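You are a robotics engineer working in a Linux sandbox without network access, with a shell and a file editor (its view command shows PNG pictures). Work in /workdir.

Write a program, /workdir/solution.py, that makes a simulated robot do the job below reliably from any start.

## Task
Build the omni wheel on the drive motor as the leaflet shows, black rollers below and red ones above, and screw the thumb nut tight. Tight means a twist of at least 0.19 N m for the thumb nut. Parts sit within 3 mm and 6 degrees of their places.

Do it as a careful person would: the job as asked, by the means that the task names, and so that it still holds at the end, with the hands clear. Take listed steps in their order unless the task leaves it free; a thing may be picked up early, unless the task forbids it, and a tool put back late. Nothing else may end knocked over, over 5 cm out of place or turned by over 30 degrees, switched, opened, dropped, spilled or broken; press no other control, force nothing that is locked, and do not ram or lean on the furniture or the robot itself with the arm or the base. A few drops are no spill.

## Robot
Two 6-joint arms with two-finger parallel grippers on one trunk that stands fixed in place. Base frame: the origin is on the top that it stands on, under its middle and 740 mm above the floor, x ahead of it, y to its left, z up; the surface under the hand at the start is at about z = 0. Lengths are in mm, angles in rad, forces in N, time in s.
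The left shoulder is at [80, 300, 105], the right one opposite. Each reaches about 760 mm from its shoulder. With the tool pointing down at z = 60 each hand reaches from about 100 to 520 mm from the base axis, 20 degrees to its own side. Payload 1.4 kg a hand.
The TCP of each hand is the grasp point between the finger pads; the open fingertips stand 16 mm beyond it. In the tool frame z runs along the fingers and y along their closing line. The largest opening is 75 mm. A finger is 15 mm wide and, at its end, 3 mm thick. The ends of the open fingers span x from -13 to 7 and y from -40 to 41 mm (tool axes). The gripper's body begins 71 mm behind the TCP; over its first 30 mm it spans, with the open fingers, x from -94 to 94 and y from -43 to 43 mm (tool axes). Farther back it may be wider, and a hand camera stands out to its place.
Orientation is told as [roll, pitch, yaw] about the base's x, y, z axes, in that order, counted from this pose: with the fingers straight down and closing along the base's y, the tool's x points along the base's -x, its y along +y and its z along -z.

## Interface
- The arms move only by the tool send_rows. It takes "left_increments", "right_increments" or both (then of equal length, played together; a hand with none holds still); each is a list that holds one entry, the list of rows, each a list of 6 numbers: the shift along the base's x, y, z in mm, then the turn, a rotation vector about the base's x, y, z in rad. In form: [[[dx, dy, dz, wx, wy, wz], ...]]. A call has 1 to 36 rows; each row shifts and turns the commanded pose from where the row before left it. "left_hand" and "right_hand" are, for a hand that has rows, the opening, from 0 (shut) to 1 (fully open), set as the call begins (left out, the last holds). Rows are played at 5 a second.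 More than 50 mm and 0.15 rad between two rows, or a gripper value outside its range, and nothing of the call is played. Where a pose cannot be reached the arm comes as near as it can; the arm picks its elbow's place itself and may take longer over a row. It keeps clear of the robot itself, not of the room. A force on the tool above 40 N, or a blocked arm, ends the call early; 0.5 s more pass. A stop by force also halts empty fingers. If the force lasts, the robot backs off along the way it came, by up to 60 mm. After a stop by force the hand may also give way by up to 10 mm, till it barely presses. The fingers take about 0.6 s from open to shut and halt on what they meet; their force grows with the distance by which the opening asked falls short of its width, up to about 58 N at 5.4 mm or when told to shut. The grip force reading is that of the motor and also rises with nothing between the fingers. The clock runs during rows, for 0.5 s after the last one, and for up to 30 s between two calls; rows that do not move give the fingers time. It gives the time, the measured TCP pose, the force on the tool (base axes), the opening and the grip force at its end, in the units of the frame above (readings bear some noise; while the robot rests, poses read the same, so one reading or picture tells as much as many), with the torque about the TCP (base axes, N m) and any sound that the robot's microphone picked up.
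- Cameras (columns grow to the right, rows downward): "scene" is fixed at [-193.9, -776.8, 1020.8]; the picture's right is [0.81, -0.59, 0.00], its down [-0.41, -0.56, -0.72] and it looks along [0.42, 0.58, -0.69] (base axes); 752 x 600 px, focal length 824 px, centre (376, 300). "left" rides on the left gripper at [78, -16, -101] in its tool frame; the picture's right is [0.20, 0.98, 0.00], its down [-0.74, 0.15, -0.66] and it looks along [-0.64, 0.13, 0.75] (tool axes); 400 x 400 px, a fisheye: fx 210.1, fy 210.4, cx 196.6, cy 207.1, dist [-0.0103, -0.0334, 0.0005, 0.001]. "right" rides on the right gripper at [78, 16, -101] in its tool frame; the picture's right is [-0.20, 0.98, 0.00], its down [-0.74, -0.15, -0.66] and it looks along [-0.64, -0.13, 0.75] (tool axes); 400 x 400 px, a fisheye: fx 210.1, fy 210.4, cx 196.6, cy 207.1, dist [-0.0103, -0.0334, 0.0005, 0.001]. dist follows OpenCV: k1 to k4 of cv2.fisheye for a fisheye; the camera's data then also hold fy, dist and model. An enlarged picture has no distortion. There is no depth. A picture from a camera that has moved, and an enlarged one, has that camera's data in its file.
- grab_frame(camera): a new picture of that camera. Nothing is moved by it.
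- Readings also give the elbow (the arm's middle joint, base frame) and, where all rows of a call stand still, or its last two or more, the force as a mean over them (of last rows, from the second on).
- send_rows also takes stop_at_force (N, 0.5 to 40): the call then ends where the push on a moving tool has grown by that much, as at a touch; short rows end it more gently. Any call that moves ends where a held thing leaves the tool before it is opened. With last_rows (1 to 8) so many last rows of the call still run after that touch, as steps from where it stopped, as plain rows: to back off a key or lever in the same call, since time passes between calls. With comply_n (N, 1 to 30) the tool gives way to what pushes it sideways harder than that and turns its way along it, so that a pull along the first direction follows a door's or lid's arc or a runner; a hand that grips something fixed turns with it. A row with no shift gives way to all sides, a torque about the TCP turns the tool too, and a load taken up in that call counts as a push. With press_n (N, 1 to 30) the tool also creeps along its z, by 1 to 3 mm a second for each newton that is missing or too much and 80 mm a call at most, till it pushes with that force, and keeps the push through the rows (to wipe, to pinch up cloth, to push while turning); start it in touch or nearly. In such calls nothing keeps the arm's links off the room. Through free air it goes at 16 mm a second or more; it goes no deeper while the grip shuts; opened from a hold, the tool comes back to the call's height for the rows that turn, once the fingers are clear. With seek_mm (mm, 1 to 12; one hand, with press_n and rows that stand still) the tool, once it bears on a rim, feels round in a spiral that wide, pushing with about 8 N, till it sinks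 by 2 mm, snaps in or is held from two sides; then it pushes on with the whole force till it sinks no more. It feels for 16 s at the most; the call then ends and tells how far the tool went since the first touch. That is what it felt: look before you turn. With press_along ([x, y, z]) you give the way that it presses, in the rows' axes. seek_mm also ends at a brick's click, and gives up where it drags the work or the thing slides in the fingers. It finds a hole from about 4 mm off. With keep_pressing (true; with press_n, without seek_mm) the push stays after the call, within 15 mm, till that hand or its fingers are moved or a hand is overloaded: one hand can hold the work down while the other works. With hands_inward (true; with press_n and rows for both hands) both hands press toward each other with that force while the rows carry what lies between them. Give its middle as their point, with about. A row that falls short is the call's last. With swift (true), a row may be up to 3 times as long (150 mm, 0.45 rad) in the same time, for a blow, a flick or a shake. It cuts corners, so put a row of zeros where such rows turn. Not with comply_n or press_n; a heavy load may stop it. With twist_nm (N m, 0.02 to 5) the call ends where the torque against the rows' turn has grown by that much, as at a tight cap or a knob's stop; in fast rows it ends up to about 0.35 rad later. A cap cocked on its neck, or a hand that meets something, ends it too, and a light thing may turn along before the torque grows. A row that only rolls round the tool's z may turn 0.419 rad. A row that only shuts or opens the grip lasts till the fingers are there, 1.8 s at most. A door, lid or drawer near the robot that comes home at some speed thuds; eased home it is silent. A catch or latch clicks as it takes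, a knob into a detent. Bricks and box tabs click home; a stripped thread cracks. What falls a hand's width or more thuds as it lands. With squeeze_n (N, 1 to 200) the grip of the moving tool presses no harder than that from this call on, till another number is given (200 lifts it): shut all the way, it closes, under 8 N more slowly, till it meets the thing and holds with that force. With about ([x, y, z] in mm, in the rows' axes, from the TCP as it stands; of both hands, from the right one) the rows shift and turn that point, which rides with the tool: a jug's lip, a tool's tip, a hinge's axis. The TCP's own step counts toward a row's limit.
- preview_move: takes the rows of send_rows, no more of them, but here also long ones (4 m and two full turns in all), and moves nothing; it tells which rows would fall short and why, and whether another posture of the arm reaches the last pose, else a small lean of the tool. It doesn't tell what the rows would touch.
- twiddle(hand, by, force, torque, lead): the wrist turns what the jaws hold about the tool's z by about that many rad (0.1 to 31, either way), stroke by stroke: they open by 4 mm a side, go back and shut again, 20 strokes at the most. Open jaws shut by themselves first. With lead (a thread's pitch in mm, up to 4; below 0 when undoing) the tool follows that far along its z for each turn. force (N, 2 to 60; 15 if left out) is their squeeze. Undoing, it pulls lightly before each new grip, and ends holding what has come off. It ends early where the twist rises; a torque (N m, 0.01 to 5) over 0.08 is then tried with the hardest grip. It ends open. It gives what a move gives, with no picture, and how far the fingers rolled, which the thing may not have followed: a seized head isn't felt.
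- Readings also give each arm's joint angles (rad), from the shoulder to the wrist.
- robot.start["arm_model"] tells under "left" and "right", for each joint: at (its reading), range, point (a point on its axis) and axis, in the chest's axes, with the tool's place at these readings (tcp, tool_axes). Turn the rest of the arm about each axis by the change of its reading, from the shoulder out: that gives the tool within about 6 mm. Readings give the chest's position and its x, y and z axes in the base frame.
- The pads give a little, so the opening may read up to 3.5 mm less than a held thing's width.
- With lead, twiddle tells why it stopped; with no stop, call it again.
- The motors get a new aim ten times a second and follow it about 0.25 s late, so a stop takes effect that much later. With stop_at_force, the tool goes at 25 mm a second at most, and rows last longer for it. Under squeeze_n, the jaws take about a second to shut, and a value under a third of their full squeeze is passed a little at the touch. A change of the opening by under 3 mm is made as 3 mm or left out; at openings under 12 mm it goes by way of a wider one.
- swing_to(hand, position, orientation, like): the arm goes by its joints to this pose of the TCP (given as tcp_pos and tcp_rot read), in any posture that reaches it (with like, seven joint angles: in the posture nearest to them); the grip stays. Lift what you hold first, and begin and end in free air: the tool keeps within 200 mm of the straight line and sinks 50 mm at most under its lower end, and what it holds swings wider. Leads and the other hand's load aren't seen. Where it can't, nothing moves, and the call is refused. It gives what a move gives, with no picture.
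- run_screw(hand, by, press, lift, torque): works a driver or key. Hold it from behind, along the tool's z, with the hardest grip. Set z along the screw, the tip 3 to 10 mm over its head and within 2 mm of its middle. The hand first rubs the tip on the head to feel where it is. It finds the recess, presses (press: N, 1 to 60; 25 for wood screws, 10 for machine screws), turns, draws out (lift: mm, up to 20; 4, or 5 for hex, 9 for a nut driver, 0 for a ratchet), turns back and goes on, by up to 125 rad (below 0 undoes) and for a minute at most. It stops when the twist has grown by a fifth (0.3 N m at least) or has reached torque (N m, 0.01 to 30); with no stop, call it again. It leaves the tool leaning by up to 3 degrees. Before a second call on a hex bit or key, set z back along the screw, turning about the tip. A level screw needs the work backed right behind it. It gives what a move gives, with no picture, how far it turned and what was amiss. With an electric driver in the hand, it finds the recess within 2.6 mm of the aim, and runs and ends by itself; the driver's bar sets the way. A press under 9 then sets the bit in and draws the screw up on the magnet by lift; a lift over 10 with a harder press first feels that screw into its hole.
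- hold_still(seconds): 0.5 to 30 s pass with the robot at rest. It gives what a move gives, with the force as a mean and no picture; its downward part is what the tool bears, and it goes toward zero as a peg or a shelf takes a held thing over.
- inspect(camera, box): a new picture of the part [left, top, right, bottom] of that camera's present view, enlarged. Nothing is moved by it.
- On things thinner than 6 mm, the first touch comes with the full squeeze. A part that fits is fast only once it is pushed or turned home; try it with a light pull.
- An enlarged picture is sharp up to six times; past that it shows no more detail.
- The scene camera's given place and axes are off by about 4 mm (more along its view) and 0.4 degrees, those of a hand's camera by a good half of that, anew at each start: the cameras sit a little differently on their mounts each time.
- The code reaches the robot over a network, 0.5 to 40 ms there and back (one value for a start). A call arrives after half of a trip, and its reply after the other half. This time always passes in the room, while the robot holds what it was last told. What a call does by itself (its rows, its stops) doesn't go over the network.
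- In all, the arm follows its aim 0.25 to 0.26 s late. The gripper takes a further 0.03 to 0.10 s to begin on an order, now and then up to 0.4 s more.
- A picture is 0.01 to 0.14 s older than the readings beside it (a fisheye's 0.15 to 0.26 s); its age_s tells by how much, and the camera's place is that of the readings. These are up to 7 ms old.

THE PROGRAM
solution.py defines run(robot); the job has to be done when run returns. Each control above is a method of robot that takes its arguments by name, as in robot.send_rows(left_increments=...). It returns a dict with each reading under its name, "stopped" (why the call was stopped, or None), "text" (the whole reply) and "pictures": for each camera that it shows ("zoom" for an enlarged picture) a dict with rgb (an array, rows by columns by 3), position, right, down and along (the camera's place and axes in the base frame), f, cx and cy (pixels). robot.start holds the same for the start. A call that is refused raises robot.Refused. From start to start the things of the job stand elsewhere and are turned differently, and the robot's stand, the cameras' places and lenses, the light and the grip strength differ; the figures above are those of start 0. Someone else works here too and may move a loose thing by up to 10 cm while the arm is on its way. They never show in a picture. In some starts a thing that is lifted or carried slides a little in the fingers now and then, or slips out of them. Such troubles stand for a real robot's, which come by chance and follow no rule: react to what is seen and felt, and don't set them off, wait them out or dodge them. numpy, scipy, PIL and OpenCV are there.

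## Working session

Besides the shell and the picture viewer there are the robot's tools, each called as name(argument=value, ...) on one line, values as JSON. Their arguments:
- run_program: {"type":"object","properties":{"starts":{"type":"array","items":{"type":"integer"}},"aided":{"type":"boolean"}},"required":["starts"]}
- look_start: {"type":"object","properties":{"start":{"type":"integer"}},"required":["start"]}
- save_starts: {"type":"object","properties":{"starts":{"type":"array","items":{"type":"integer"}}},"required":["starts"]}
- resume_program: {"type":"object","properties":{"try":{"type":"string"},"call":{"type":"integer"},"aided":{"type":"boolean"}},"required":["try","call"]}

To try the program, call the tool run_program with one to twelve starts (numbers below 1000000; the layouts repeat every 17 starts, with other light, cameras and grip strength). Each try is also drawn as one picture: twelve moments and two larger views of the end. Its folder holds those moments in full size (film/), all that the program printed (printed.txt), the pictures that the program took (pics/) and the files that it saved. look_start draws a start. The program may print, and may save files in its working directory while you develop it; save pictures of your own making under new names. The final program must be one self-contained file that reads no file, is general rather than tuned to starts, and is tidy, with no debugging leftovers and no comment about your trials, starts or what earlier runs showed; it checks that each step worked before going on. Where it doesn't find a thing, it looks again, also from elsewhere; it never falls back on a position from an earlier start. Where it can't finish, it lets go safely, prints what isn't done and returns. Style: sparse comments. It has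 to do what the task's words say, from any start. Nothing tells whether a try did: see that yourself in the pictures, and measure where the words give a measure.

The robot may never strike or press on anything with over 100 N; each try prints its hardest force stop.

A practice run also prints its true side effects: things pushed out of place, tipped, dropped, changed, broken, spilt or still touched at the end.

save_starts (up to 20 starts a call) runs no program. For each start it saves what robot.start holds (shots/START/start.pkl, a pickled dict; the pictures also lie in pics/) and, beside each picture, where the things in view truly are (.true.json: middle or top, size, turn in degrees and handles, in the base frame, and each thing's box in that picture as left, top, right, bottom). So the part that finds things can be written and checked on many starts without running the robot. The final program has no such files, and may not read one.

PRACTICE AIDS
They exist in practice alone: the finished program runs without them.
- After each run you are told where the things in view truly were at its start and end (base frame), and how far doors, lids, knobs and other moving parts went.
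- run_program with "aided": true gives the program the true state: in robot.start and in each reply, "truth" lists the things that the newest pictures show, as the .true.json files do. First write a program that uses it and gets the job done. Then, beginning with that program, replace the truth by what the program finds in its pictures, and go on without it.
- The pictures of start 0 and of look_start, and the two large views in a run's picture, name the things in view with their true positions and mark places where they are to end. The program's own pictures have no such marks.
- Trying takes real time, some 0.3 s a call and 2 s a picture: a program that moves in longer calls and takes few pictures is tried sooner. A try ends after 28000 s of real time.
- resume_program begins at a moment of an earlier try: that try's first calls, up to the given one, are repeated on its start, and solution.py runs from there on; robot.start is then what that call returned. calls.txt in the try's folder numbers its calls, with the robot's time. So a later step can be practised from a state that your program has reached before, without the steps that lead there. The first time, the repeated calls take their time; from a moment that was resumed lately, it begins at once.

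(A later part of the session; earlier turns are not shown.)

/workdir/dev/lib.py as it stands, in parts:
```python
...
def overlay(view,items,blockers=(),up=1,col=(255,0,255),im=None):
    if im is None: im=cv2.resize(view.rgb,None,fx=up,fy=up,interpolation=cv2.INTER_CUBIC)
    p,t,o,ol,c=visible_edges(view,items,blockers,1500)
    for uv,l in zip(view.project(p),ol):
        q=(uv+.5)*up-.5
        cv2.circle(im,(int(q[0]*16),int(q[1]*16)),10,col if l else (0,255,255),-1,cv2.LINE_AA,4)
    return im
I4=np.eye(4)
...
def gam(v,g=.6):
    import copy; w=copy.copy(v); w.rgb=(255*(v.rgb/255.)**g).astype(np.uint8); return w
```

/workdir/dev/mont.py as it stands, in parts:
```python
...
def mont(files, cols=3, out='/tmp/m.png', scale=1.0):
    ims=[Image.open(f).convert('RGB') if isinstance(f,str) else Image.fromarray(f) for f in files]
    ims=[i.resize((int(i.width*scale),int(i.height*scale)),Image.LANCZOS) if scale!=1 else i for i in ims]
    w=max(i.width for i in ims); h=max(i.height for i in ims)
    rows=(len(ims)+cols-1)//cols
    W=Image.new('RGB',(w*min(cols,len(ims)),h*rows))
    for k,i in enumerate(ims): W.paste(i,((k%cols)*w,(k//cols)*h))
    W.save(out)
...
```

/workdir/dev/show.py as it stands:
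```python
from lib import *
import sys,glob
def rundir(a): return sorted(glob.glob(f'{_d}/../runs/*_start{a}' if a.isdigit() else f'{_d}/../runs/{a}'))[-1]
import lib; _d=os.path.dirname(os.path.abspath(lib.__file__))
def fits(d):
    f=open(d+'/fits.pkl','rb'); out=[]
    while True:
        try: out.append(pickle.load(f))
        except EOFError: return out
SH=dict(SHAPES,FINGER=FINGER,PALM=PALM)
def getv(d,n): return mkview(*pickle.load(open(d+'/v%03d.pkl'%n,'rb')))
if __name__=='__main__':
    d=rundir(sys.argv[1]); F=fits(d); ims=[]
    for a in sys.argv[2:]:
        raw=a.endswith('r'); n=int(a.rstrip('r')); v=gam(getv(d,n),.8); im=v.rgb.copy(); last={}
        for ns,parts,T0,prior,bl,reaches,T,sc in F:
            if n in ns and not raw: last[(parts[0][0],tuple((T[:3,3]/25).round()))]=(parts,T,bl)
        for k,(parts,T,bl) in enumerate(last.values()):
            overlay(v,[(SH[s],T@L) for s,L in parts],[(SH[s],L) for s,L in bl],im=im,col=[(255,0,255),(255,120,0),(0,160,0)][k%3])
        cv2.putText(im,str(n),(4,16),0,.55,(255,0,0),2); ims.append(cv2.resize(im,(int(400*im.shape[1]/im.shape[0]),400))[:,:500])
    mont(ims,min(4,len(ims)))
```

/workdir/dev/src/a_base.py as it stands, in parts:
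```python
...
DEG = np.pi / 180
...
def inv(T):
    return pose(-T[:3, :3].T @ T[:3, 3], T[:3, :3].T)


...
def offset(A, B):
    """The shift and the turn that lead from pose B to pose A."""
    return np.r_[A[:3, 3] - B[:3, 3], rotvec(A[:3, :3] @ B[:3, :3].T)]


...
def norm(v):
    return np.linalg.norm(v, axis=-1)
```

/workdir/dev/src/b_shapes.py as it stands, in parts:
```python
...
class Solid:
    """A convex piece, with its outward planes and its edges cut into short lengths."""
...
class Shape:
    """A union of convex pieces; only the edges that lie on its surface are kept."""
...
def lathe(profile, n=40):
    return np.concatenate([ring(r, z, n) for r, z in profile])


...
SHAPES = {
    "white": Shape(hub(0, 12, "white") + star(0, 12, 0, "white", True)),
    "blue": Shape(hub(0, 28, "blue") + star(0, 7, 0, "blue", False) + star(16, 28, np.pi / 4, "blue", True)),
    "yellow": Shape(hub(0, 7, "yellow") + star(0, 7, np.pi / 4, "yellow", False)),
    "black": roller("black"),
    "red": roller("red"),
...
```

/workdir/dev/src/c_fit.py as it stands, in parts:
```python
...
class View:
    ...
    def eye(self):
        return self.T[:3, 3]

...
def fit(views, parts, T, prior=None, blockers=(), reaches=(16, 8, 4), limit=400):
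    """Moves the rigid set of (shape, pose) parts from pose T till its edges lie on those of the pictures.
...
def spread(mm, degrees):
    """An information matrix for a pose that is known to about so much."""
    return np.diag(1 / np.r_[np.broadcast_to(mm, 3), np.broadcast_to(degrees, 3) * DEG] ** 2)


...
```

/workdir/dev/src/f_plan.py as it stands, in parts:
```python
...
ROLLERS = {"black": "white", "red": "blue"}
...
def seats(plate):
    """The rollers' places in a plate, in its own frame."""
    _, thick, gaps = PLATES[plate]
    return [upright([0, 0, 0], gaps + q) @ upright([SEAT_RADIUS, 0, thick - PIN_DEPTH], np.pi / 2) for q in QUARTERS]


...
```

```bash
cd /workdir/runs; grep -v '^  fit' 014_start0/log.txt | cut -c1-170 | grep -v -e TRUTH -e '^gap' | head -120
```

```text
calib True [ 1.  -0.3  2. ]
calib True [-2.7  2.5  4.4]
PLAN white 0.06 left pitch 20.00 [-4.3  0.  18.7] [ 0.  0. 80.]
spot white [(np.float64(0.69), 666, 8), (np.float64(0.69), 667, 8), (np.float64(0.15), 629, 36), (np.float64(0.18), 658, 24)]
pick 20 [ -1.5  -7.5 -35.   -1.3  -0.4   0.5]
pick 0 [ -2.    1.2 -19.   -0.1  -0.   -0. ]
pick 0 [ 2.8 -1.2  0.1 -0.3 -0.2  0.1]
pick 0 [ 2.9 -1.2  0.2 -0.1 -0.1 -0. ]
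pick 0 [ 1.4 -0.7  0.1  0.   0.3 -0.2]
held [ 0.1  0.8  0.3 -0.7 -0.5 -0.1] 34.10
spot motor [(np.float64(0.5), 410, 17), (np.float64(0.71), 394, 21), (np.float64(0.3), 143, 103)]
line 28 above 33.22 miss [-3.8 -6. ] turn [-3.5  0.7 -0.7]
line 28 above 23.46 miss [ 1.5 -1.2] turn [-0.1  0.2 -0. ]
line 10 above 23.46 miss [ 1.5 -1.2] turn [-0.1  0.2 -0. ]
line 10 above 18.53 miss [ 1.8 -1.6] turn [-0.6 -0.3  0. ]
line 10 above 18.50 miss [ 1.5 -1.2] turn [-0.3 -0.5  0. ]
line 10 above 18.49 miss [ 1.4 -1.1] turn [-0.3 -0.5  0. ]
line 10 above 18.58 miss [ 1.4 -0.9] turn [-0.3 -0.4  0. ]
plate left 61.53 [-2.3 -1.7 61.5  0.7 -1.7 -0.1] read 164.70 [-1.9, 3.3, 7.0]
plate left 44.66 [-0.2 -0.5 44.7 -0.1  0.3 -0.7] read 148.50 [-0.9, -0.4, 0.7]
plate left 26.57 [ 2.1  0.  26.6 -1.2  3.2 -0.4] read 131.50 [-2.7, 4.0, -2.7]
plate left 8.86 [ 1.6  0.   8.9 -2.3  5.8 -1. ] read 114.30 [-1.9, 2.3, -0.4]
plate left -1.03 [ 1.  -0.1 -1.  -2.9  7.1 -0.8] read 103.70 [-4.5, 5.0, 0.7]
LIES white [-0.2 -0.1 -1.1 -0.   1.6 -0.2] 0.63
PLAN black 1.05 right pitch 10.00 [-3.7  0.   9.5] [46.  -0.2 88.5]
spot black [(np.float64(0.81), 97, 9), (np.float64(0.99), 5, 96), (np.float64(0.84), 16, 107), (np.float64(0.82), 93, 9)]
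pick 20 [  4.2   2.2 -24.8  -0.5  -0.2   0.7]
pick 0 [ -1.3   2.1 -21.7   0.4  -0.3  -0.1]
pick 0 [-0.8  0.7 -1.7  0.5 -0.5  0.4]
held [ 1.2 -0.1  0.1  0.3 -0.4 -0.2] 25.70
spot motor [(np.float64(0.31), 557, 16), (np.float64(0.73), 562, 15), (np.float64(0.15), 327, 124), (np.float64(0.11), 592, 137)]
line 18 above 36.04 miss [-2.2  7.1] turn [ 0.4 -2.1  0.7]
line 18 above 18.28 miss [-0.1  2.5] turn [ 0.  -0.2  0.7]
line 18 above 18.53 miss [-0.1 -0.2] turn [ 0.  -0.1 -0.1]
roller left 13.06 [ 1.3  0.8 13.1 -1.3 -2.   1.5] read 116.20 [-1.4, -2.2, 5.2]
roller left 11.96 [ 0.8  0.5 12.  -2.8 -3.2  1.7] read 114.10 [-4.4, -2.6, 7.4]
roller left 12.56 [-1.   0.7 12.6 -4.3 -3.8  1.5] read 113.10 [-4.9, -4.6, 8.2]
roller left 2.80 [-1.7  0.6  2.8 -4.   0.1  2. ] read 103.00 [0.5, 0.6, 7.3]
LIES black [-2.2  0.9  5.4 -0.   2.2  0. ] 0.77
PLAN black 0.01 right pitch 10.00 [-3.7  0.   9.5] [-46.    0.3  88.5]
spot black [(np.float64(0.81), 95, 8), (np.float64(0.82), 82, 108), (np.float64(0.84), 8, 111), (np.float64(0.29), 58, 120)]
pick 20 [  1.9  -2.6 -27.1  -1.    0.6   0.5]
pick 0 [ -1.9   0.2 -21.7   0.5  -0.4   0.1]
pick 0 [-1.6 -1.1 -1.5  0.2 -0.2 -0.4]
pick 0 [-1.3 -1.9  1.2 -0.2 -0.1 -0.3]
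pick 0 [-1.5 -0.6  0.6  0.3 -0.2 -0.3]
held [ 2.7  0.2 -1.9  0.1 -0.8  0.4] 25.90
spot motor [(np.float64(0.37), 493, 16), (np.float64(0.66), 474, 17), (np.float64(0.21), 512, 109), (np.float64(0.26), 259, 127)]
line 18 above 30.29 miss [-0.8  9.8] turn [ 0.5 -2.5  0.7]
line 18 above 18.57 miss [-1.   3.1] turn [-0.1  0.6  0.1]
line 18 above 18.52 miss [0.6 0.7] turn [ 0.1 -0.3  0. ]
line 18 above 18.63 miss [0.5 0.6] turn [ 0.1 -0.3  0.1]
roller left 13.71 [-0.7 -0.  13.7 -1.4  0.2 -0.3] read 116.20 [-1.5, -1.4, 2.7]
roller left 11.89 [ 0.  -1.1 11.9 -0.9 -1.  -0.2] read 113.80 [-3.6, -5.2, 6.7]
roller left 11.86 [ 1.  -1.3 11.9 -0.3 -1.7 -0.2] read 113.50 [-4.7, -4.5, 6.3]
roller left 11.90 [ 1.8 -1.3 11.9  0.2 -2.2 -0.4] read 113.40 [-3.8, -4.3, 7.7]
LIES black [ 3.6 -0.9  5.7 -0.  -2.2 -0.3] 0.73
PLAN black 0.01 right pitch 10.00 [-3.7  0.   9.5] [-0.1 46.  88.5]
spot black [(np.float64(0.81), 96, 8), (np.float64(0.84), 13, 111), (0.0, 0, 104), (np.float64(0.36), 83, 25)]
pick 20 [  3.9   0.4 -27.6  -0.8   0.7   0.7]
pick 0 [ -1.2   1.4 -21.4   0.4  -0.2   0.5]
pick 0 [-1.3 -0.1 -2.6  0.3  0.1  0.3]
pick 0 [-0.5 -0.5 -0.4 -0.   0.  -0. ]
held [ 2.3 -0.1 -1.3 -0.  -1.   0.1] 25.70
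spot motor [(np.float64(0.2), 474, 4), (np.float64(0.69), 472, 18), (np.float64(0.28), 290, 115), (np.float64(0.18), 528, 119)]
line 18 above 28.42 miss [-2.7 10.4] turn [1.3 0.2 1.5]
line 18 above 18.84 miss [-1.5 -0.6] turn [ 0.  -0.   0.3]
line 18 above 18.80 miss [-1.  -0.5] turn [-0.1 -0.  -0.1]
line 18 above 18.83 miss [0.3 0.5] turn [0.1 0.  0.2]
roller left 12.81 [ 1.   0.  12.8 -0.2 -0.1  1.3] read 115.50 [-4.1, -4.3, 2.3]
roller left 11.57 [ 0.1 -0.3 11.6  0.7  0.4  0.9] read 113.70 [-4.6, -4.9, 5.0]
roller left 11.23 [-0.9 -0.2 11.2  1.7  0.6  0.6] read 113.20 [-6.2, -5.9, 5.2]
roller left 11.02 [-1.8 -0.1 11.   2.4  0.8  0.3] read 112.80 [-5.5, -5.7, 5.7]
LIES black [-2.5 -0.2  5.1  0.   1.7  0.2] 0.76
PLAN black 0.01 right pitch 10.00 [-3.7  0.   9.5] [ -0.7 -46.   88.5]
spot black [(np.float64(0.82), 94, 7), (np.float64(0.37), 77, 60), (np.float64(0.42), 71, 114), (np.float64(0.57), 42, 88)]
pick 20 [  3.   -1.2 -22.8  -1.    0.2   0.8]
pick 0 [ -0.    1.9 -23.2   0.3  -0.1   0.3]
pick 0 [-1.7 -1.1 -2.   0.4 -0.   0.1]
pick 0 [ 1.4 -1.7  2.1  0.1 -0.5 -0.3]
pick 0 [-1.6 -2.   0.1 -0.1  0.1 -0.4]
held [ 1.7  0.2 -1.9  0.1 -1.2 -0.5] 25.70
spot motor [(np.float64(0.2), 451, 9), (np.float64(0.65), 399, 28), (np.float64(0.21), 466, 78), (np.float64(0.23), 300, 86)]
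line 18 above 31.34 miss [-4.9 13.6] turn [2.5 0.4 1.8]
line 18 above 17.21 miss [-0.5  2.7] turn [-0.4 -0.  -0.6]
line 18 above 17.15 miss [0.3 1.9] turn [-0.7 -0.1 -0.9]
line 18 above 17.16 miss [0.5 1.5] turn [-0.8 -0.1 -0.4]
line 18 above 17.19 miss [0.6 1.3] turn [-0.9 -0.2  0. ]
roller left 12.37 [-0.3 -1.1 12.4 -1.3  2.4 -1.6] read 115.70 [-2.7, -2.6, 5.8]
roller left 8.42 [-0.  -1.7  8.4 -3.2  1.9 -3.9] read 112.40 [-4.0, -5.4, 7.7]
roller left 9.30 [ 0.4 -1.3  9.3 -5.1  1.9 -5.8] read 112.10 [-2.1, -4.9, 7.1]
roller left 8.06 [ 3.  -0.3  8.1 -6.6 -1.9 -5. ] read 106.70 [-1.3, -2.0, 4.8]
LIES black [ 3.1 -0.3  5.3  0.  -1.6 -0.7] 0.71
PLAN blue 1.06 left pitch 20.00 [-3.1 -3.1 34.7] [ 0.  0. 92.]
spot blue [(np.float64(0.76), 636, 6), (np.float64(0.75), 636, 6)]
pick 20 [  4.4   2.9 -33.    0.4  -1.6   0.4]
pick 0 [ -2.6   0.1 -19.4  -0.1  -0.1   0.3]
pick 0 [ 0.5  0.4  1.   0.  -0.   0.1]
held [-0.1 -0.6 -0.7  0.  -0.1 -0.2] 35.30
spot motor [(np.float64(0.36), 344, 14), (np.float64(0.61), 316, 19), (np.float64(0.23), 211, 71), (np.float64(0.24), 174, 64)]
line 28 above 34.13 miss [ -1.  -11.5] turn [-2.8 -0.3  1.7]
line 28 above 27.73 miss [ 0.9 -2.1] turn [-0.4 -0.   0.2]
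line 28 above 27.95 miss [-0.  -0.6] turn [-0.1  0.2  0.2]
line 10 above 27.95 miss [-0.  -0.6] turn [-0.1  0.2  0.2]
line 10 above 8.87 miss [ 1.7 -1.9] turn [-0.2 -0.5  0.4]
line 10 above 9.14 miss [ 0.6 -1.5] turn [-0.3 -0.2  0.1]
line 10 above 9.63 miss [-1.  1.] turn [0.3 0.1 0.1]
line 10 above 9.01 miss [ 1.  -1.8] turn [-0.3 -0.2  0.1]
plate left 21.34 [ 0.1  0.1 21.3 -0.4  1.4  0. ] read 151.40 [1.1, -3.8, 1.3]
plate left -0.11 [-0.6 -0.2 -0.1 -0.5  1.4  0.2] read 130.50 [1.0, -2.5, 1.4]
LIES blue [ 0.1  0.3 -1.2 -0.9  0.9  0.4] 0.78
PLAN red 1.86 right pitch 15.00 [-4.5  0.   9.1] [-32.   33.1 116.5]
spot red [(np.float64(0.81), 96, 8), (np.float64(0.82), 97, 8), (np.float64(0.81), 85, 105), (np.float64(0.98), 17, 125)]
pick 20 [  1.9  -1.8 -24.   -0.9   0.1   1.2]
pick 0 [ -2.4   0.6 -20.    0.5  -0.4   0.5]
pick 0 [-2.3 -0.9 -0.6  0.1 -0.4 -0.1]
pick 0 [-1.8 -1.9  0.6  0.   0.1 -0.2]
pick 0 [ 0.4 -1.8  1.7  0.  -0.1 -0.1]
held [ 3.   0.  -2.7  0.  -1.1 -0.3] 25.90
spot motor [(np.float64(0.73), 344, 16), (np.float64(0.72), 343, 16), (np.float64(0.1), 348, 76)]
```

```bash
cd /workdir/runs; grep -v '^  fit' 014_start3/log.txt | cut -c1-150 | grep -v -e TRUTH | head -75; echo; grep -v '^  fit' 014_start9/log.txt | cut -c1-150 | grep -v -e TRUTH | tail -32
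```

```text
calib True [-0.5 -1.5 -0.4]
calib True [ 0.5 -1.4 -0.9]
PLAN white 0.29 left pitch 25.00 [-4.5  0.  18.5] [ 0.  0. 80.]
spot white [(np.float64(0.38), 687, 10), (np.float64(0.73), 693, 13), (np.float64(0.16), 634, 30), (np.float64(0.16), 663, 35)]
pick 20 [ -7.8   8.1 -40.    7.8  -0.8   2. ]
pick 0 [  2.6  -0.3 -19.3   0.1  -0.5  -0.1]
pick 0 [ 2.3 -1.1  1.2 -0.2  0.1  0.4]
pick 0 [ 1.9 -0.7  1.1  0.1 -0.2 -0.1]
pick 0 [ 1.  -0.7  1.3 -0.2 -0.2  0.6]
gap 34.80 50.30
held [-0.3 -1.3 -0.6 -0.5  0.3 -0.3] 34.80
spot motor [(np.float64(0.53), 456, 16), (np.float64(0.8), 473, 15), (np.float64(0.41), 270, 48), (np.float64(0.41), 133, 139)]
line 28 above 38.39 miss [ 3.8 13.7] turn [-0.8  2.5  3. ]
line 28 above 21.06 miss [ 0.3 -2.6] turn [-0.3  0.1 -0.1]
line 28 above 25.92 miss [ 0.6 -1.8] turn [-0.4 -0.3  0.1]
line 10 above 25.92 miss [ 0.6 -1.8] turn [-0.4 -0.3  0.1]
line 10 above 8.02 miss [ 0.8 -0.2] turn [ 0.2 -0.  -0.4]
plate left 33.15 [ 0.1 -1.1 33.2  0.6  0.4  0.3] read 127.50 [0.6, -0.7, 0.2]
plate left -1.46 [-0.1 -0.5 -1.5  1.3  0.2  0.9] read 94.10 [0.4, -0.5, -0.1]
LIES white [-0.2 -1.  -2.1  3.5  0.3  0.3] 0.73
PLAN black 1.05 right pitch 10.00 [-3.7  0.   9.5] [46.   0.3 88.5]
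spot black [(np.float64(0.79), 93, 5), (np.float64(0.81), 89, 98), (np.float64(0.91), 16, 101), (np.float64(0.51), 84, 80)]
pick 20 [  4.3   1.3 -27.5   1.4   0.3   1.1]
pick 0 [ -1.4  -1.7 -20.3  -0.5  -0.3  -0.4]
pick 0 [ 0.  -0.4 -1.2 -0.2 -0.3 -0.1]
gap 25.80 17.60
held [ 1.1 -1.5 -0.5 -0.3 -0.4 -0.3] 25.80
spot motor [(np.float64(0.61), 550, 15), (np.float64(0.7), 562, 16), (np.float64(0.16), 597, 110), (np.float64(0.17), 505, 131)]
line 18 above 33.58 miss [-1.   6.1] turn [2.2 0.7 2.6]
line 18 above 19.00 miss [-1. -0.] turn [-0.5 -0.1 -1.7]
line 18 above 19.26 miss [-1.3 -0.4] turn [-0.4 -0.1 -0.2]
line 18 above 19.41 miss [0.4 0.9] turn [0.1 0.  0.1]
line 18 above 19.37 miss [0.4 0.7] turn [0.1 0.  0.1]
roller left 13.77 [-0.1  0.3 13.8 -0.4  0.9  0.8] read 112.60 [-0.9, -1.9, 5.5]
roller left 10.28 [-2.2 -0.  10.3  1.5 -0.6  1.1] read 108.50 [-1.8, -2.5, 8.5]
roller left 10.00 [-4.8  0.5 10.   2.4 -0.3 -1.3] read 106.40 [-3.4, -3.5, 7.4]
roller left 5.42 [-4.2  0.5  5.4  3.6  1.2  0.5] read 101.50 [-1.5, -0.9, 5.9]
LIES black [-3.   0.2  4.5  0.   1.6 -0. ] 0.77
PLAN black 0.01 right pitch 10.00 [-3.7  0.   9.5] [-46.    0.6  88.5]
spot black [(np.float64(0.84), 95, 6), (np.float64(0.5), 24, 94), (np.float64(0.84), 91, 104), (np.float64(0.83), 91, 6)]
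pick 20 [  4.1   0.5 -26.6  -1.7   0.1   1.5]
pick 0 [ -3.1   0.3 -21.2   0.6   0.3  -0.2]
pick 0 [ -2.4   0.1 -19.9   0.7   0.1  -0.5]
pick 0 [ -2.2  -0.7 -18.5   0.2   0.1  -1. ]
pick 0 [ -1.4  -4.5 -15.2  -0.8  -1.   -1.3]
gap 0.00 0.10
held [ 2.5 -3.5 29.5  0.5 -0.6  0.4] 0.00
spot motor [(np.float64(0.29), 493, 14), (np.float64(0.73), 507, 22), (np.float64(0.16), 566, 145), (np.float64(0.21), 441, 68)]
line 18 above 42.77 miss [-1.8  4.3] turn [1.1 0.4 0.9]
line 18 above 20.16 miss [ 2.4 -5.2] turn [-0.8 -0.2 -0.7]
line 18 above 27.57 miss [ 3.5 -1.7] turn [ 0.6  0.3 -1.1]
line 18 above 20.20 miss [-1.9 -6.5] turn [-1.1 -0.3 -1.8]
line 18 above 25.99 miss [-0.8 -2.8] turn [-0.5 -0.1 -1.7]
roller left 3.92 [ -4.5   4.4   3.9 -14.9   1.3   0.9] read 127.90 [-2.7, 0.8, -2.8]
roller left 4.95 [ -3.8   5.    4.9 -14.9   1.6   2.7] read 126.90 [-5.0, -3.0, -3.8]
roller left 1.77 [ -6.2   4.8   1.8 -16.1   2.6   4.1] read 125.40 [-5.3, -2.8, -2.1]
roller left 1.58 [ -6.5   5.    1.6 -16.    3.3   5.7] read 125.40 [-6.1, -4.8, -1.9]
LIES black [ 0.9  0.2 -0.4 -0.  -2.  -0.8] 0.07
PLAN black 0.01 right pitch 10.00 [-3.7  0.   9.5] [ 0.3 46.  88.5]
spot black [(np.float64(0.84), 90, 7), (np.float64(0.81), 87, 91), (np.float64(0.36), 92, 88), (np.float64(0.97), 10, 127)]
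pick 20 [  3.4  -2.9 -39.   -3.5   0.9  -0.8]
pick 0 [ -2.7  -1.7 -31.   -1.1   1.2  -1.4]
pick 0 [ -1.1  -1.5 -11.1  -0.9   1.1  -1.3]
pick 0 [ -1.1  -2.  -10.3  -0.8   1.2  -1. ]
pick 0 [-0.7 -2.7 -9.2 -1.   0.7 -0.9]
gap 1.20 0.90
held [ 3.8 -1.2 18.6 -1.3 -2.8  1.4] 0.00
spot motor [(np.float64(0.3), 489, 10), (np.float64(0.69), 480, 17), (np.float64(0.25), 420, 140), (np.float64(0.16), 536, 91)]
line 18 above 45.12 miss [-4.5  5.9] turn [ 1.1 -3.3 -0.7]
line 18 above 29.12 miss [-3.6 -3.1] turn [ 0.4 -0.8 -2.5]
line 18 above 24.45 miss [-3.7 -3.6] turn [ 0.5 -1.  -2.8]
line 18 above 25.82 miss [-2.3 -4.6] turn [-0.1  0.5 -0.9]
line 18 above 23.47 miss [-0.2  1.5] turn [ 0.4 -1.2  0.4]
roller left 7.63 [-2.9 -2.3  7.6 14.2 -1.2  1.4] read 124.20 [-1.6, -2.8, -3.5]
roller left 2.25 [-2.9 -1.6  2.3 17.5 -2.7  2.5] read 118.00 [-1.3, -5.4, -1.3]

plate left -2.87 [ 1.3  0.4 -2.9 -1.3  2.9 -0.5] read 98.10 [0.0, -0.1, -0.8]
LIES white [-0.2  0.2 -1.  -0.3  1.9  0.4] 0.69
PLAN black 1.38 left pitch 30.00 [-6.7  0.   7.7] [-0.3 46.  88.5]
spot black [(np.float64(0.73), 101, 6), (np.float64(0.61), 41, 121), (np.float64(0.39), 91, 89), (np.float64(0.69), 85, 115)]
pick 20 [ -2.1   2.  -26.3   0.8   0.5   3.1]
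pick 0 [-0.7 -2.2 -9.8 -1.3 -0.9 -0.2]
pick 0 [-1.5 -0.2  6.3 -0.4 -0.3 -0. ]
pick 0 [-1.4 -0.4  6.3 -0.5 -0.3 -0. ]
pick 0 [-1.4 -0.4  6.4 -0.3 -0.3 -0. ]
gap 26.10 18.50
held [ 5.   0.  -7.4 -0.1 -1.2 -0.2] 26.10
spot motor [(np.float64(0.67), 556, 3), (np.float64(0.67), 558, 3), (np.float64(0.22), 550, 45), (np.float64(0.16), 606, 127)]
line 18 above 33.07 miss [-26.6 -59. ] turn [ -3.1   0.3 -88. ]
line 18 above 6.72 miss [-92.1  65.5] turn [-5.7 14.4 -8.2]
line 18 above 12.46 miss [-7.  0.] turn [ 1.1 -3.2 -9.5]
line 18 above 15.76 miss [-4.4 -0.8] turn [-0.8  0.8 -8.5]
line 18 above 15.56 miss [-4.2 -0. ] turn [-0.8  0.5 -9.4]
roller left 11.43 [  4.8  -4.2  11.4 -29.5  -3.9   9.6] read 100.60 [-5.2, 2.7, 0.5]
roller left 8.14 [  8.6  -9.2   8.1 -29.9  -3.2  11.2] read 94.90 [-5.3, 3.4, 2.5]
roller left 6.46 [  8.6  -9.8   6.5 -28.1  -2.   11.1] read 93.90 [-3.3, 2.9, 4.9]
roller left 4.95 [ 10.  -12.1   4.9 -28.1  -1.6  10.9] read 92.60 [-4.5, 3.7, 2.9]
LIES black [ 0.4 -0.7 -0.6 -0.  -1.7  0.6] 0.08
PLAN black 1.30 right pitch 15.00 [-4.5  0.   9.1] [-46.    0.7  88.5]
spot black [(np.float64(0.77), 96, 9), (np.float64(0.99), 7, 106), (np.float64(0.93), 15, 125), (np.float64(0.54), 95, 14)]
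pick 20 [  0.8   8.6 -23.8   3.4   2.5  -0.4]
pick 0 [ -1.4  -1.7 -19.3  -0.4   0.2  -0.1]
pick 0 [-0.8 -1.9 -1.3 -0.5  0.4 -0.2]
pick 0 [-0.7 -0.9 -1.9 -0.2  0.3  0. ]
gap 25.70 19.50
held [ 2.  -1.9  0.1  0.1 -1.1 -0.2] 25.70
spot motor [(np.float64(0.37), 498, 16), (np.float64(0.28), 457, 28), (np.float64(0.21), 494, 18), (np.float64(0.27), 321, 73)]
SETBACK the motor is not where it was
```

```bash
cd /workdir/runs; grep -v '^  fit' 014_start12/log.txt | cut -c1-130 | grep -v -e TRUTH -e ^spot -e '^pick' -e '^line' | head -60; grep -n -e '^PLAN' -e 'fit.*\(black\|red\)' 014_start0/log.txt | sed -n '2,22p' | cut -c1-100; sed -n '60,70p' 014_start3/calls.txt
```

```text
calib True [-1.3 -0.4  1.5]
calib True [ 2.6 -3.3 -2.4]
PLAN white 0.49 left pitch 25.00 [-4.5  0.  18.5] [ 0.  0. 80.]
gap 34.30 51.90
held [-1.1 -0.6 -0.9 -0.   1.  -0.2] 34.30
plate left 34.04 [ 0.2 -1.1 34.   1.2  0.   0.1] read 135.50 [-1.3, 1.8, -1.4]
plate left -3.09 [-0.1  0.7 -3.1  1.5 -0.  -0.3] read 100.80 [-0.9, 1.4, -1.0]
LIES white [ 0.1 -0.7 -2.   3.4  0.5 -0.2] 0.65
PLAN black 1.01 right pitch 10.00 [-3.7  0.   9.5] [ -0.1 -46.   88.5]
gap 25.80 18.80
held [ 2.1 -1.3 -2.1  0.2  0.3  0.1] 25.80
roller left 12.78 [ 0.8  0.1 12.8 -2.5 -0.5  0.7] read 110.10 [-6.6, -5.2, 1.2]
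roller left 11.54 [ 0.1  0.2 11.5 -2.3 -0.3  0.3] read 109.00 [-1.9, -1.6, 7.9]
roller left 11.44 [-0.6  0.2 11.4 -2.   0.4  0.1] read 108.80 [-8.7, -5.3, 4.0]
roller left 11.05 [-1.2  0.3 11.1 -1.7  0.2 -0.4] read 108.60 [-2.7, -2.8, 7.5]
LIES black [ -3.8   0.5  11.4   0.  -10.8   0.2] 0.67
PLAN black 4.37 right pitch 25.00 [-6.   0.   8.2] [46.   0.7 88.5]
gap 25.80 19.30
held [ 5.1 -1.2 -2.2  0.  -0.8  0.4] 25.80
roller left 13.99 [-1.   0.3 14.  -4.2 -0.3 -1.4] read 110.60 [-2.3, -2.6, 2.4]
roller left 12.44 [-0.4 -1.7 12.4 -3.9 -0.1 -1.3] read 108.50 [-4.9, -5.6, 4.1]
roller left 12.14 [ 0.7 -1.8 12.1 -3.2  0.3 -1.1] read 108.10 [-2.4, -0.5, 6.8]
roller left 11.70 [ 1.5 -1.7 11.7 -2.5  1.  -0.7] read 107.30 [-7.1, -6.2, 3.2]
LIES black [-0.8 -0.5  3.6 -0.   7.3  0.8] 0.53
PLAN black 0.01 right pitch 10.00 [-3.7  0.   9.5] [ 0.6 46.  88.5]
gap 25.50 19.50
held [ 1.5 -1.1  0.1 -0.5 -0.3  0.1] 25.50
roller left 12.80 [-0.7  0.4 12.8  0.4  1.8 -0.7] read 114.40 [-3.8, -3.7, 3.4]
roller left 10.53 [ 0.8 -1.3 10.5 -0.   4.2 -1. ] read 111.00 [-4.4, -6.1, 4.9]
roller left 8.92 [ 2.3 -1.4  8.9 -0.3  6.1 -0.6] read 109.20 [-5.5, -5.7, 5.1]
roller left 7.94 [ 3.  -1.3  7.9 -0.3  8.  -0.8] read 109.00 [-2.2, -3.2, 5.1]
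LIES black [ 4.  -0.9 11.6 -0.  10.4 -0.3] 0.57
PLAN black 0.01 right pitch 10.00 [-3.7  0.   9.5] [-46.   -0.3  88.5]
gap 25.50 19.30
held [ 0.7 -1.1 -0.4 -0.4  0.2 -0.3] 25.50
roller left 12.98 [-1.   1.5 13.  -1.2 -9.1 -0.8] read 109.90 [-3.4, -2.4, 4.0]
roller left 13.01 [ -4.1   1.9  13.   -5.2 -11.1  -1.4] read 106.90 [-3.3, -2.9, 7.3]
roller left 11.68 [ -5.9   1.8  11.7  -7.  -10.8  -0.8] read 105.00 [-1.3, -1.6, 7.7]
roller left 3.74 [-5.1  1.3  3.7 -7.5 -6.2  0. ] read 99.90 [-1.8, -3.1, 5.8]
LIES black [-3.6  0.8  4.7  0.   2.1 -0.7] 0.71
PLAN blue 1.06 left pitch 20.00 [-3.1 -3.1 34.7] [ 0.  0. 92.]
gap 35.40 52.10
held [-0.1 -0.8 -1.1  0.1  0.2 -0.2] 35.40
plate left 20.18 [-0.3 -0.2 20.2  1.8 -0.  -0.3] read 147.90 [0.1, 0.0, -0.4]
plate left -0.25 [-0.5  0.8 -0.2  2.   0.  -1.1] read 127.90 [-0.4, -0.1, -0.6]
LIES blue [-0.5 -0.3 -1.5  1.4 -0.8 -1. ] 0.81
PLAN red 2.02 right pitch 15.00 [-4.5  0.   9.1] [ 32.1 -33.  116.5]
gap 25.80 19.50
held [ 2.6 -1.4 -1.9 -0.4 -1.1 -0.4] 25.50
roller left 18.00 [-0.9  2.  18.  -4.  -1.3 -0.7] read 141.70 [-7.6, -6.4, -1.5]
roller left 17.74 [-1.6  2.2 17.7 -3.8 -1.6 -1.3] read 140.30 [-6.7, -6.8, 5.2]
roller left 15.72 [-4.5  2.4 15.7 -3.2 -4.5 -1.5] read 136.90 [-3.5, -4.3, 6.6]
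roller left 14.27 [-6.1  2.5 14.3 -3.  -5.6 -1.6] read 134.50 [-4.9, -6.1, 5.5]
LIES red [-2.7  0.1  6.1 -0.  -4.4 -0.6] 0.48
PLAN red 0.38 right pitch 15.00 [-4.5  0.   9.1] [ 32.8  32.3 116.5]
gap 25.80 19.50
held [ 3.4 -1.3 -2.3 -0.4 -0.9  0.3] 25.80
roller left 18.17 [ 1.8  0.4 18.2 -2.7  2.9  0.5] read 141.60 [-5.8, -7.2, 0.3]
roller left 17.72 [ 2.3 -1.2 17.7 -3.4  2.2  0.1] read 140.10 [-2.6, -0.6, 9.2]
roller left 17.13 [ 2.7 -1.2 17.1 -3.3  3.   0.1] read 139.70 [-2.5, -2.0, 9.9]
67:PLAN black 1.05 right pitch 10.00 [-3.7  0.   9.5] [46.  -0.2 88.5]
68:  fit [35] black s 0.81 n 97 d [ 0.2  0.4 -0.5  0.3  0.1 -0.2]
69:  fit [35] black s 0.99 n 5 d [-1.9 -0.2 -0.6  0.  -0.2  1.8]
70:  fit [35] black s 0.84 n 16 d [-0.1  2.3 -0.1  0.8  0.1 -2.9]
71:  fit [35] black s 0.82 n 93 d [-5.7 -7.1  9.9 -2.1  0.7 -6.2]
73:  fit [36] black s 0.64 n 135 d [-1.3 -1.2  3.1 -1.2 -0.3 -1.5]
75:  fit [37] black s 0.66 n 133 d [-1.2  0.8 -1.4  0.3 -0.2 -0. ]
77:  fit [38] black s 0.62 n 134 d [-0.6 -0.2 -1.4  0.4 -0.6  0.2]
80:  fit [39] black s 0.60 n 114 d [-0.1 -2.2  1.6 -0.9  0.6 -0.3]
87:  fit [41, 42] black s 0.65 n 184 d [-0.8  0.2 -0.1 -0.   0.1 -0.1]
91:  fit [43, 44] black s 0.71 n 234 d [ 0.   0.   0.   0.2 -0.1  0. ]
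95:  fit [45, 46] black s 0.72 n 230 d [ 0.1 -0.3 -0.2  0.1  0.1  0.1]
99:  fit [47, 48] black s 0.72 n 230 d [-0.1 -0.1  0.2  0.6 -0.1  0.1]
103:  fit [49, 50] black s 0.71 n 228 d [ 0.3  0.  -0.2 -0.  -1.3 -0.3]
107:  fit [51, 52] black s 0.69 n 218 d [ 0.   0.2  0.3  0.1 -1.2 -0.1]
111:  fit [53, 54] black s 0.77 n 164 d [-0.1 -0.  -0.   0.6 -1.4  0.3]
116:  fit [55, 56] black s 0.77 n 237 d [-2.5  0.2  5.3  0.7  2.4  0.1]
119:PLAN black 0.01 right pitch 10.00 [-3.7  0.   9.5] [-46.    0.3  88.5]
120:  fit [57] black s 0.81 n 95 d [-0.1 -0.2  0.3 -0.1 -0.   0.1]
121:  fit [57] black s 0.82 n 82 d [-7.7 -2.3  6.1 -1.5  0.8 -6.7]
122:  fit [57] black s 0.84 n 8 d [ 0.7  0.8 -1.  -0.2  0.  -0.2]
60 75.4 s inspect
61 75.4 s inspect
62 77.0 s send_rows
63 77.0 s inspect
64 77.1 s inspect
65 78.7 s send_rows
66 78.7 s inspect
67 78.7 s inspect
68 80.4 s send_rows
69 80.4 s inspect
70 80.4 s inspect
```

```bash
cd /workdir/dev; python3 show.py 014_start0 36 38r 45r 45 47r 48 55r 56
```

```text
(no output)
```

View /tmp/m.png

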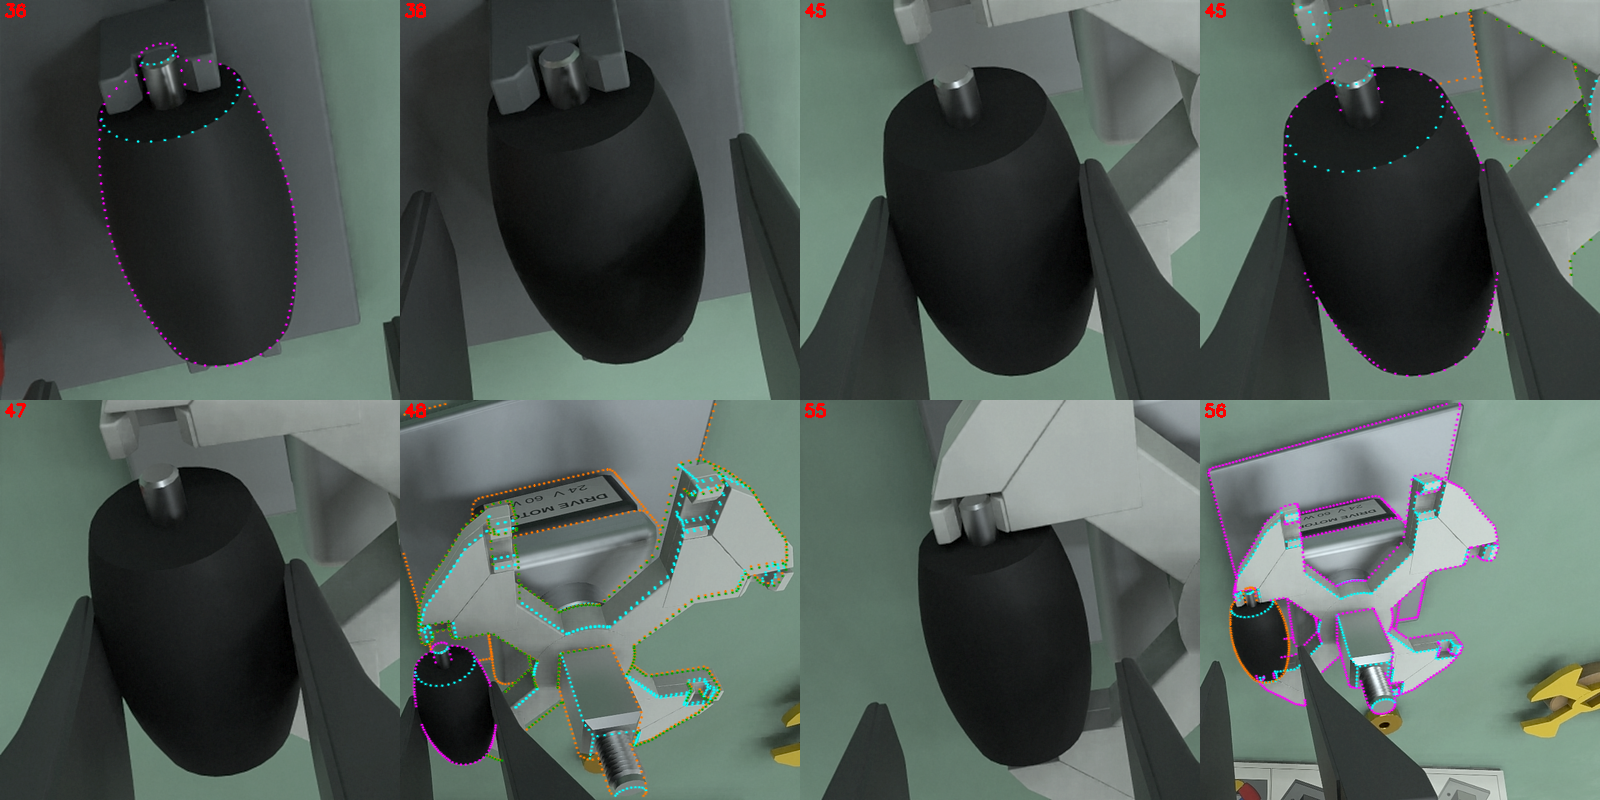

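```bash
cd /workdir/dev; cat > m2.py <<'E'
from show import *
from scipy.optimize import least_squares
d=rundir('014_start0'); F=fits(d)
cases=[]
for i,(ns,parts,T0,prior,bl,reaches,T,sc) in enumerate(F):
    if parts[0][0] in('black','red') and len(ns)==2 and reaches==(16,8,4):
        vs=[getv(d,n) for n in ns]; bl=[(SH[s],L) for s,L in bl]
        name=parts[0][0]; pl=ROLLERS[name]
        P=[L for s,L in bl if s is SHAPES[pl]][0]
        f=fit(vs,[(SHAPES[pl],I4)],P,(P,spread(2,[1,1,2])),[b for b in bl if b[0] is not SHAPES[pl]]+[(SHAPES[name],T)],(6,3,2))
        S=min((f.T@L for L in seats(pl)),key=lambda S:norm(S[:3,3]-T[:3,3]))
        cases.append((name,vs,bl,S)); print(name,ns,f.score,offset(f.T,P)[:3],(inv(S)@T)[:3,3])
def mk(colour,h,r0,r1,ph,pr=2.5):
    x=np.linspace(-h,h,11)
    barrel=lathe(zip(r0-(r0-r1)*(x/h)**2,x),32)
    pin=lathe([(pr-.4,-ph),(pr,.4-ph),(pr,ph-.4),(pr-.4,ph)],16)
    return Shape([Solid(barrel[:,[2,0,1]],colour),Solid(pin[:,[2,0,1]],"steel")])
def total(p,show=False):
    sh={c:mk(c,*p) for c in('black','red')}; out=[]
    for name,vs,bl,S in cases:
        R=np.kron(np.eye(2),S[:3,:3])
        f=fit(vs[:1],[(sh[name],I4)],S,(S,R@spread([.5,.3,.1],[.1,.2,.5])@R.T*10),bl,(6,3,2)); out.append(f.score)
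        if show: 
            g=fit(vs,[(sh[name],I4)],S,(S,spread(4,5)),bl,(10,5,3))
            print(name,round(f.score,2),(inv(S)@f.T)[:3,3],'free',round(g.score,2),(inv(S)@g.T)[:3,3],offset(inv(S)@g.T,I4)[3:]/DEG)
    return np.mean(out)
p=np.array([20.5,14,10,26.5]); best=total(p); print(best)
for st in(.4,.2,.1):
    for rep in range(2):
        for k in range(4):
            for sg in(1,-1):
                while True:
                    q=p.copy(); q[k]+=sg*st; t=total(q)
                    if t>best: best,p=t,q
                    else: break
    print(st,p,best)
total(p,True)
E
time python3 m2.py
```

```text
black [55, 56] 0.7685634027435437 [-0.07  0.02  0.04] [-2.17  0.89  5.28]
black [82, 83] 0.7060010308296856 [-0.19 -0.03 -0.08] [ 3.53 -0.92  5.54]
black [107, 108] 0.6539632679438963 [-0.18  0.09 -0.14] [-2.68 -0.27  5.42]
black [136, 137] 0.6782369314949999 [-0.02  0.   -0.11] [ 2.97 -0.32  5.15]
red [191, 192] 0.7941326191250498 [ 0.03 -0.13 -0.14] [ 3.93 -0.67  5.47]
red [220, 221] 0.8254684496172939 [ 0.02  0.04 -0.08] [-4.49  0.73  5.7 ]
red [240, 241] 0.7525291739716796 [ 0.02 -0.1   0.12] [-3.26  1.03  6.19]
red [263, 264] 0.7619583898448177 [-0.02  0.04 -0.12] [ 3.25 -0.24  5.9 ]
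0.4580556123634278
0.4 [21.3 14.  10.  26.5] 0.5478291165172282
0.2 [21.5 14.  10.  26.7] 0.5555705974098077
0.1 [21.4 14.1 10.1 26.6] 0.5652499847800221
black 0.63 [0.14 0.04 0.  ] free 0.84 [ 1.36 -0.16 -1.84] [-0.14 -4.4   0.6 ]
black 0.7 [-0.03 -0.04 -0.  ] free 0.78 [-0.22  0.01 -0.73] [ 0.17 -0.61  0.59]
black 0.4 [-0.   -0.12  0.  ] free 0.78 [ 1.19 -0.58 -0.86] [ 0.64  0.33 -0.18]
black 0.6 [ 0.09  0.16 -0.  ] free 0.77 [-0.8   0.42 -0.93] [-0.72 -0.32  0.19]
red 0.66 [-0.11  0.16  0.01] free 0.76 [0.1  0.09 1.19] [ 0.68 -3.18 -0.78]
red 0.6 [-0.03 -0.19  0.  ] free 0.78 [-0.38 -0.2   0.56] [-1.35  3.13  0.07]
red 0.62 [-0.04  0.21 -0.01] free 0.74 [0.53 0.44 0.31] [0.75 3.44 0.02]
red 0.32 [0.04 0.11 0.  ] free 0.74 [-0.37  0.49  0.7 ] [ 0.55 -3.55 -0.78]
real	0m13.253s
user	0m21.417s
sys	0m0.096s
```

```bash
cd /workdir/dev; python3 -c "
import json
for t in json.load(open('../shots/0/pics/000_scene.true.json'))['things']: print(t['name'],t['size'])" | sort -u; cat > m3.py <<'E'
from show import *
from scipy.optimize import least_squares
def mk(colour,h,r0,r1,ph,pr=2.5):
    x=np.linspace(-h,h,11)
    barrel=lathe(zip(r0-(r0-r1)*(x/h)**2,x),32)
    pin=lathe([(pr-.4,-ph),(pr,.4-ph),(pr,ph-.4),(pr-.4,ph)],16)
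    return Shape([Solid(barrel[:,[2,0,1]],colour),Solid(pin[:,[2,0,1]],"steel")])
if __name__=='__main__':
    d=rundir('014_start0'); ims=[]
    F=fits(d); sh={c:mk(c,20.8,14,10.3,26.6) for c in('black','red')}
    for n in (43,55,82,181,191,220):
        ns,parts,T0,prior,bl,reaches,T,sc=[f for f in F if f[0][0]==n and f[1][0][0] in sh][0]
        v=getv(d,n); bl=[(SH[s],L) for s,L in bl]; s=sh[parts[0][0]]
        f=fit([v],[(s,I4)],T,(T,spread(8,8)),bl,(16,8,4,2)); print(n,f.score,offset(f.T,T)[:3])
        ims.append(overlay(gam(v,.55),[(s,f.T)],bl,up=1.5))
    mont(ims,3)
E
python3 m3.py
```

```text
black roller [53.0, 27.0, 27.0]
blue star plate [117.0, 117.0, 28.0]
drive motor [130.0, 120.0, 143.0]
red roller [53.0, 27.0, 27.0]
roller rack [170.0, 196.0, 26.0]
round block [60.0, 60.0, 14.0]
thumb nut [36.0, 36.0, 16.0]
white star plate [105.0, 105.0, 12.0]
yellow star plate [117.0, 117.0, 7.0]
43 0.6961483581971611 [ 5.51  0.45 -4.75]
55 0.768067287773824 [ 3.54  0.15 -5.03]
82 0.8060513351813103 [ 3.55  0.19 -5.  ]
181 0.6441259503605079 [ 4.84 -3.34 -4.82]
191 0.7934107005687707 [ 2.58 -2.23 -4.01]
220 0.8042518871740545 [ 2.71 -2.47 -4.83]
```

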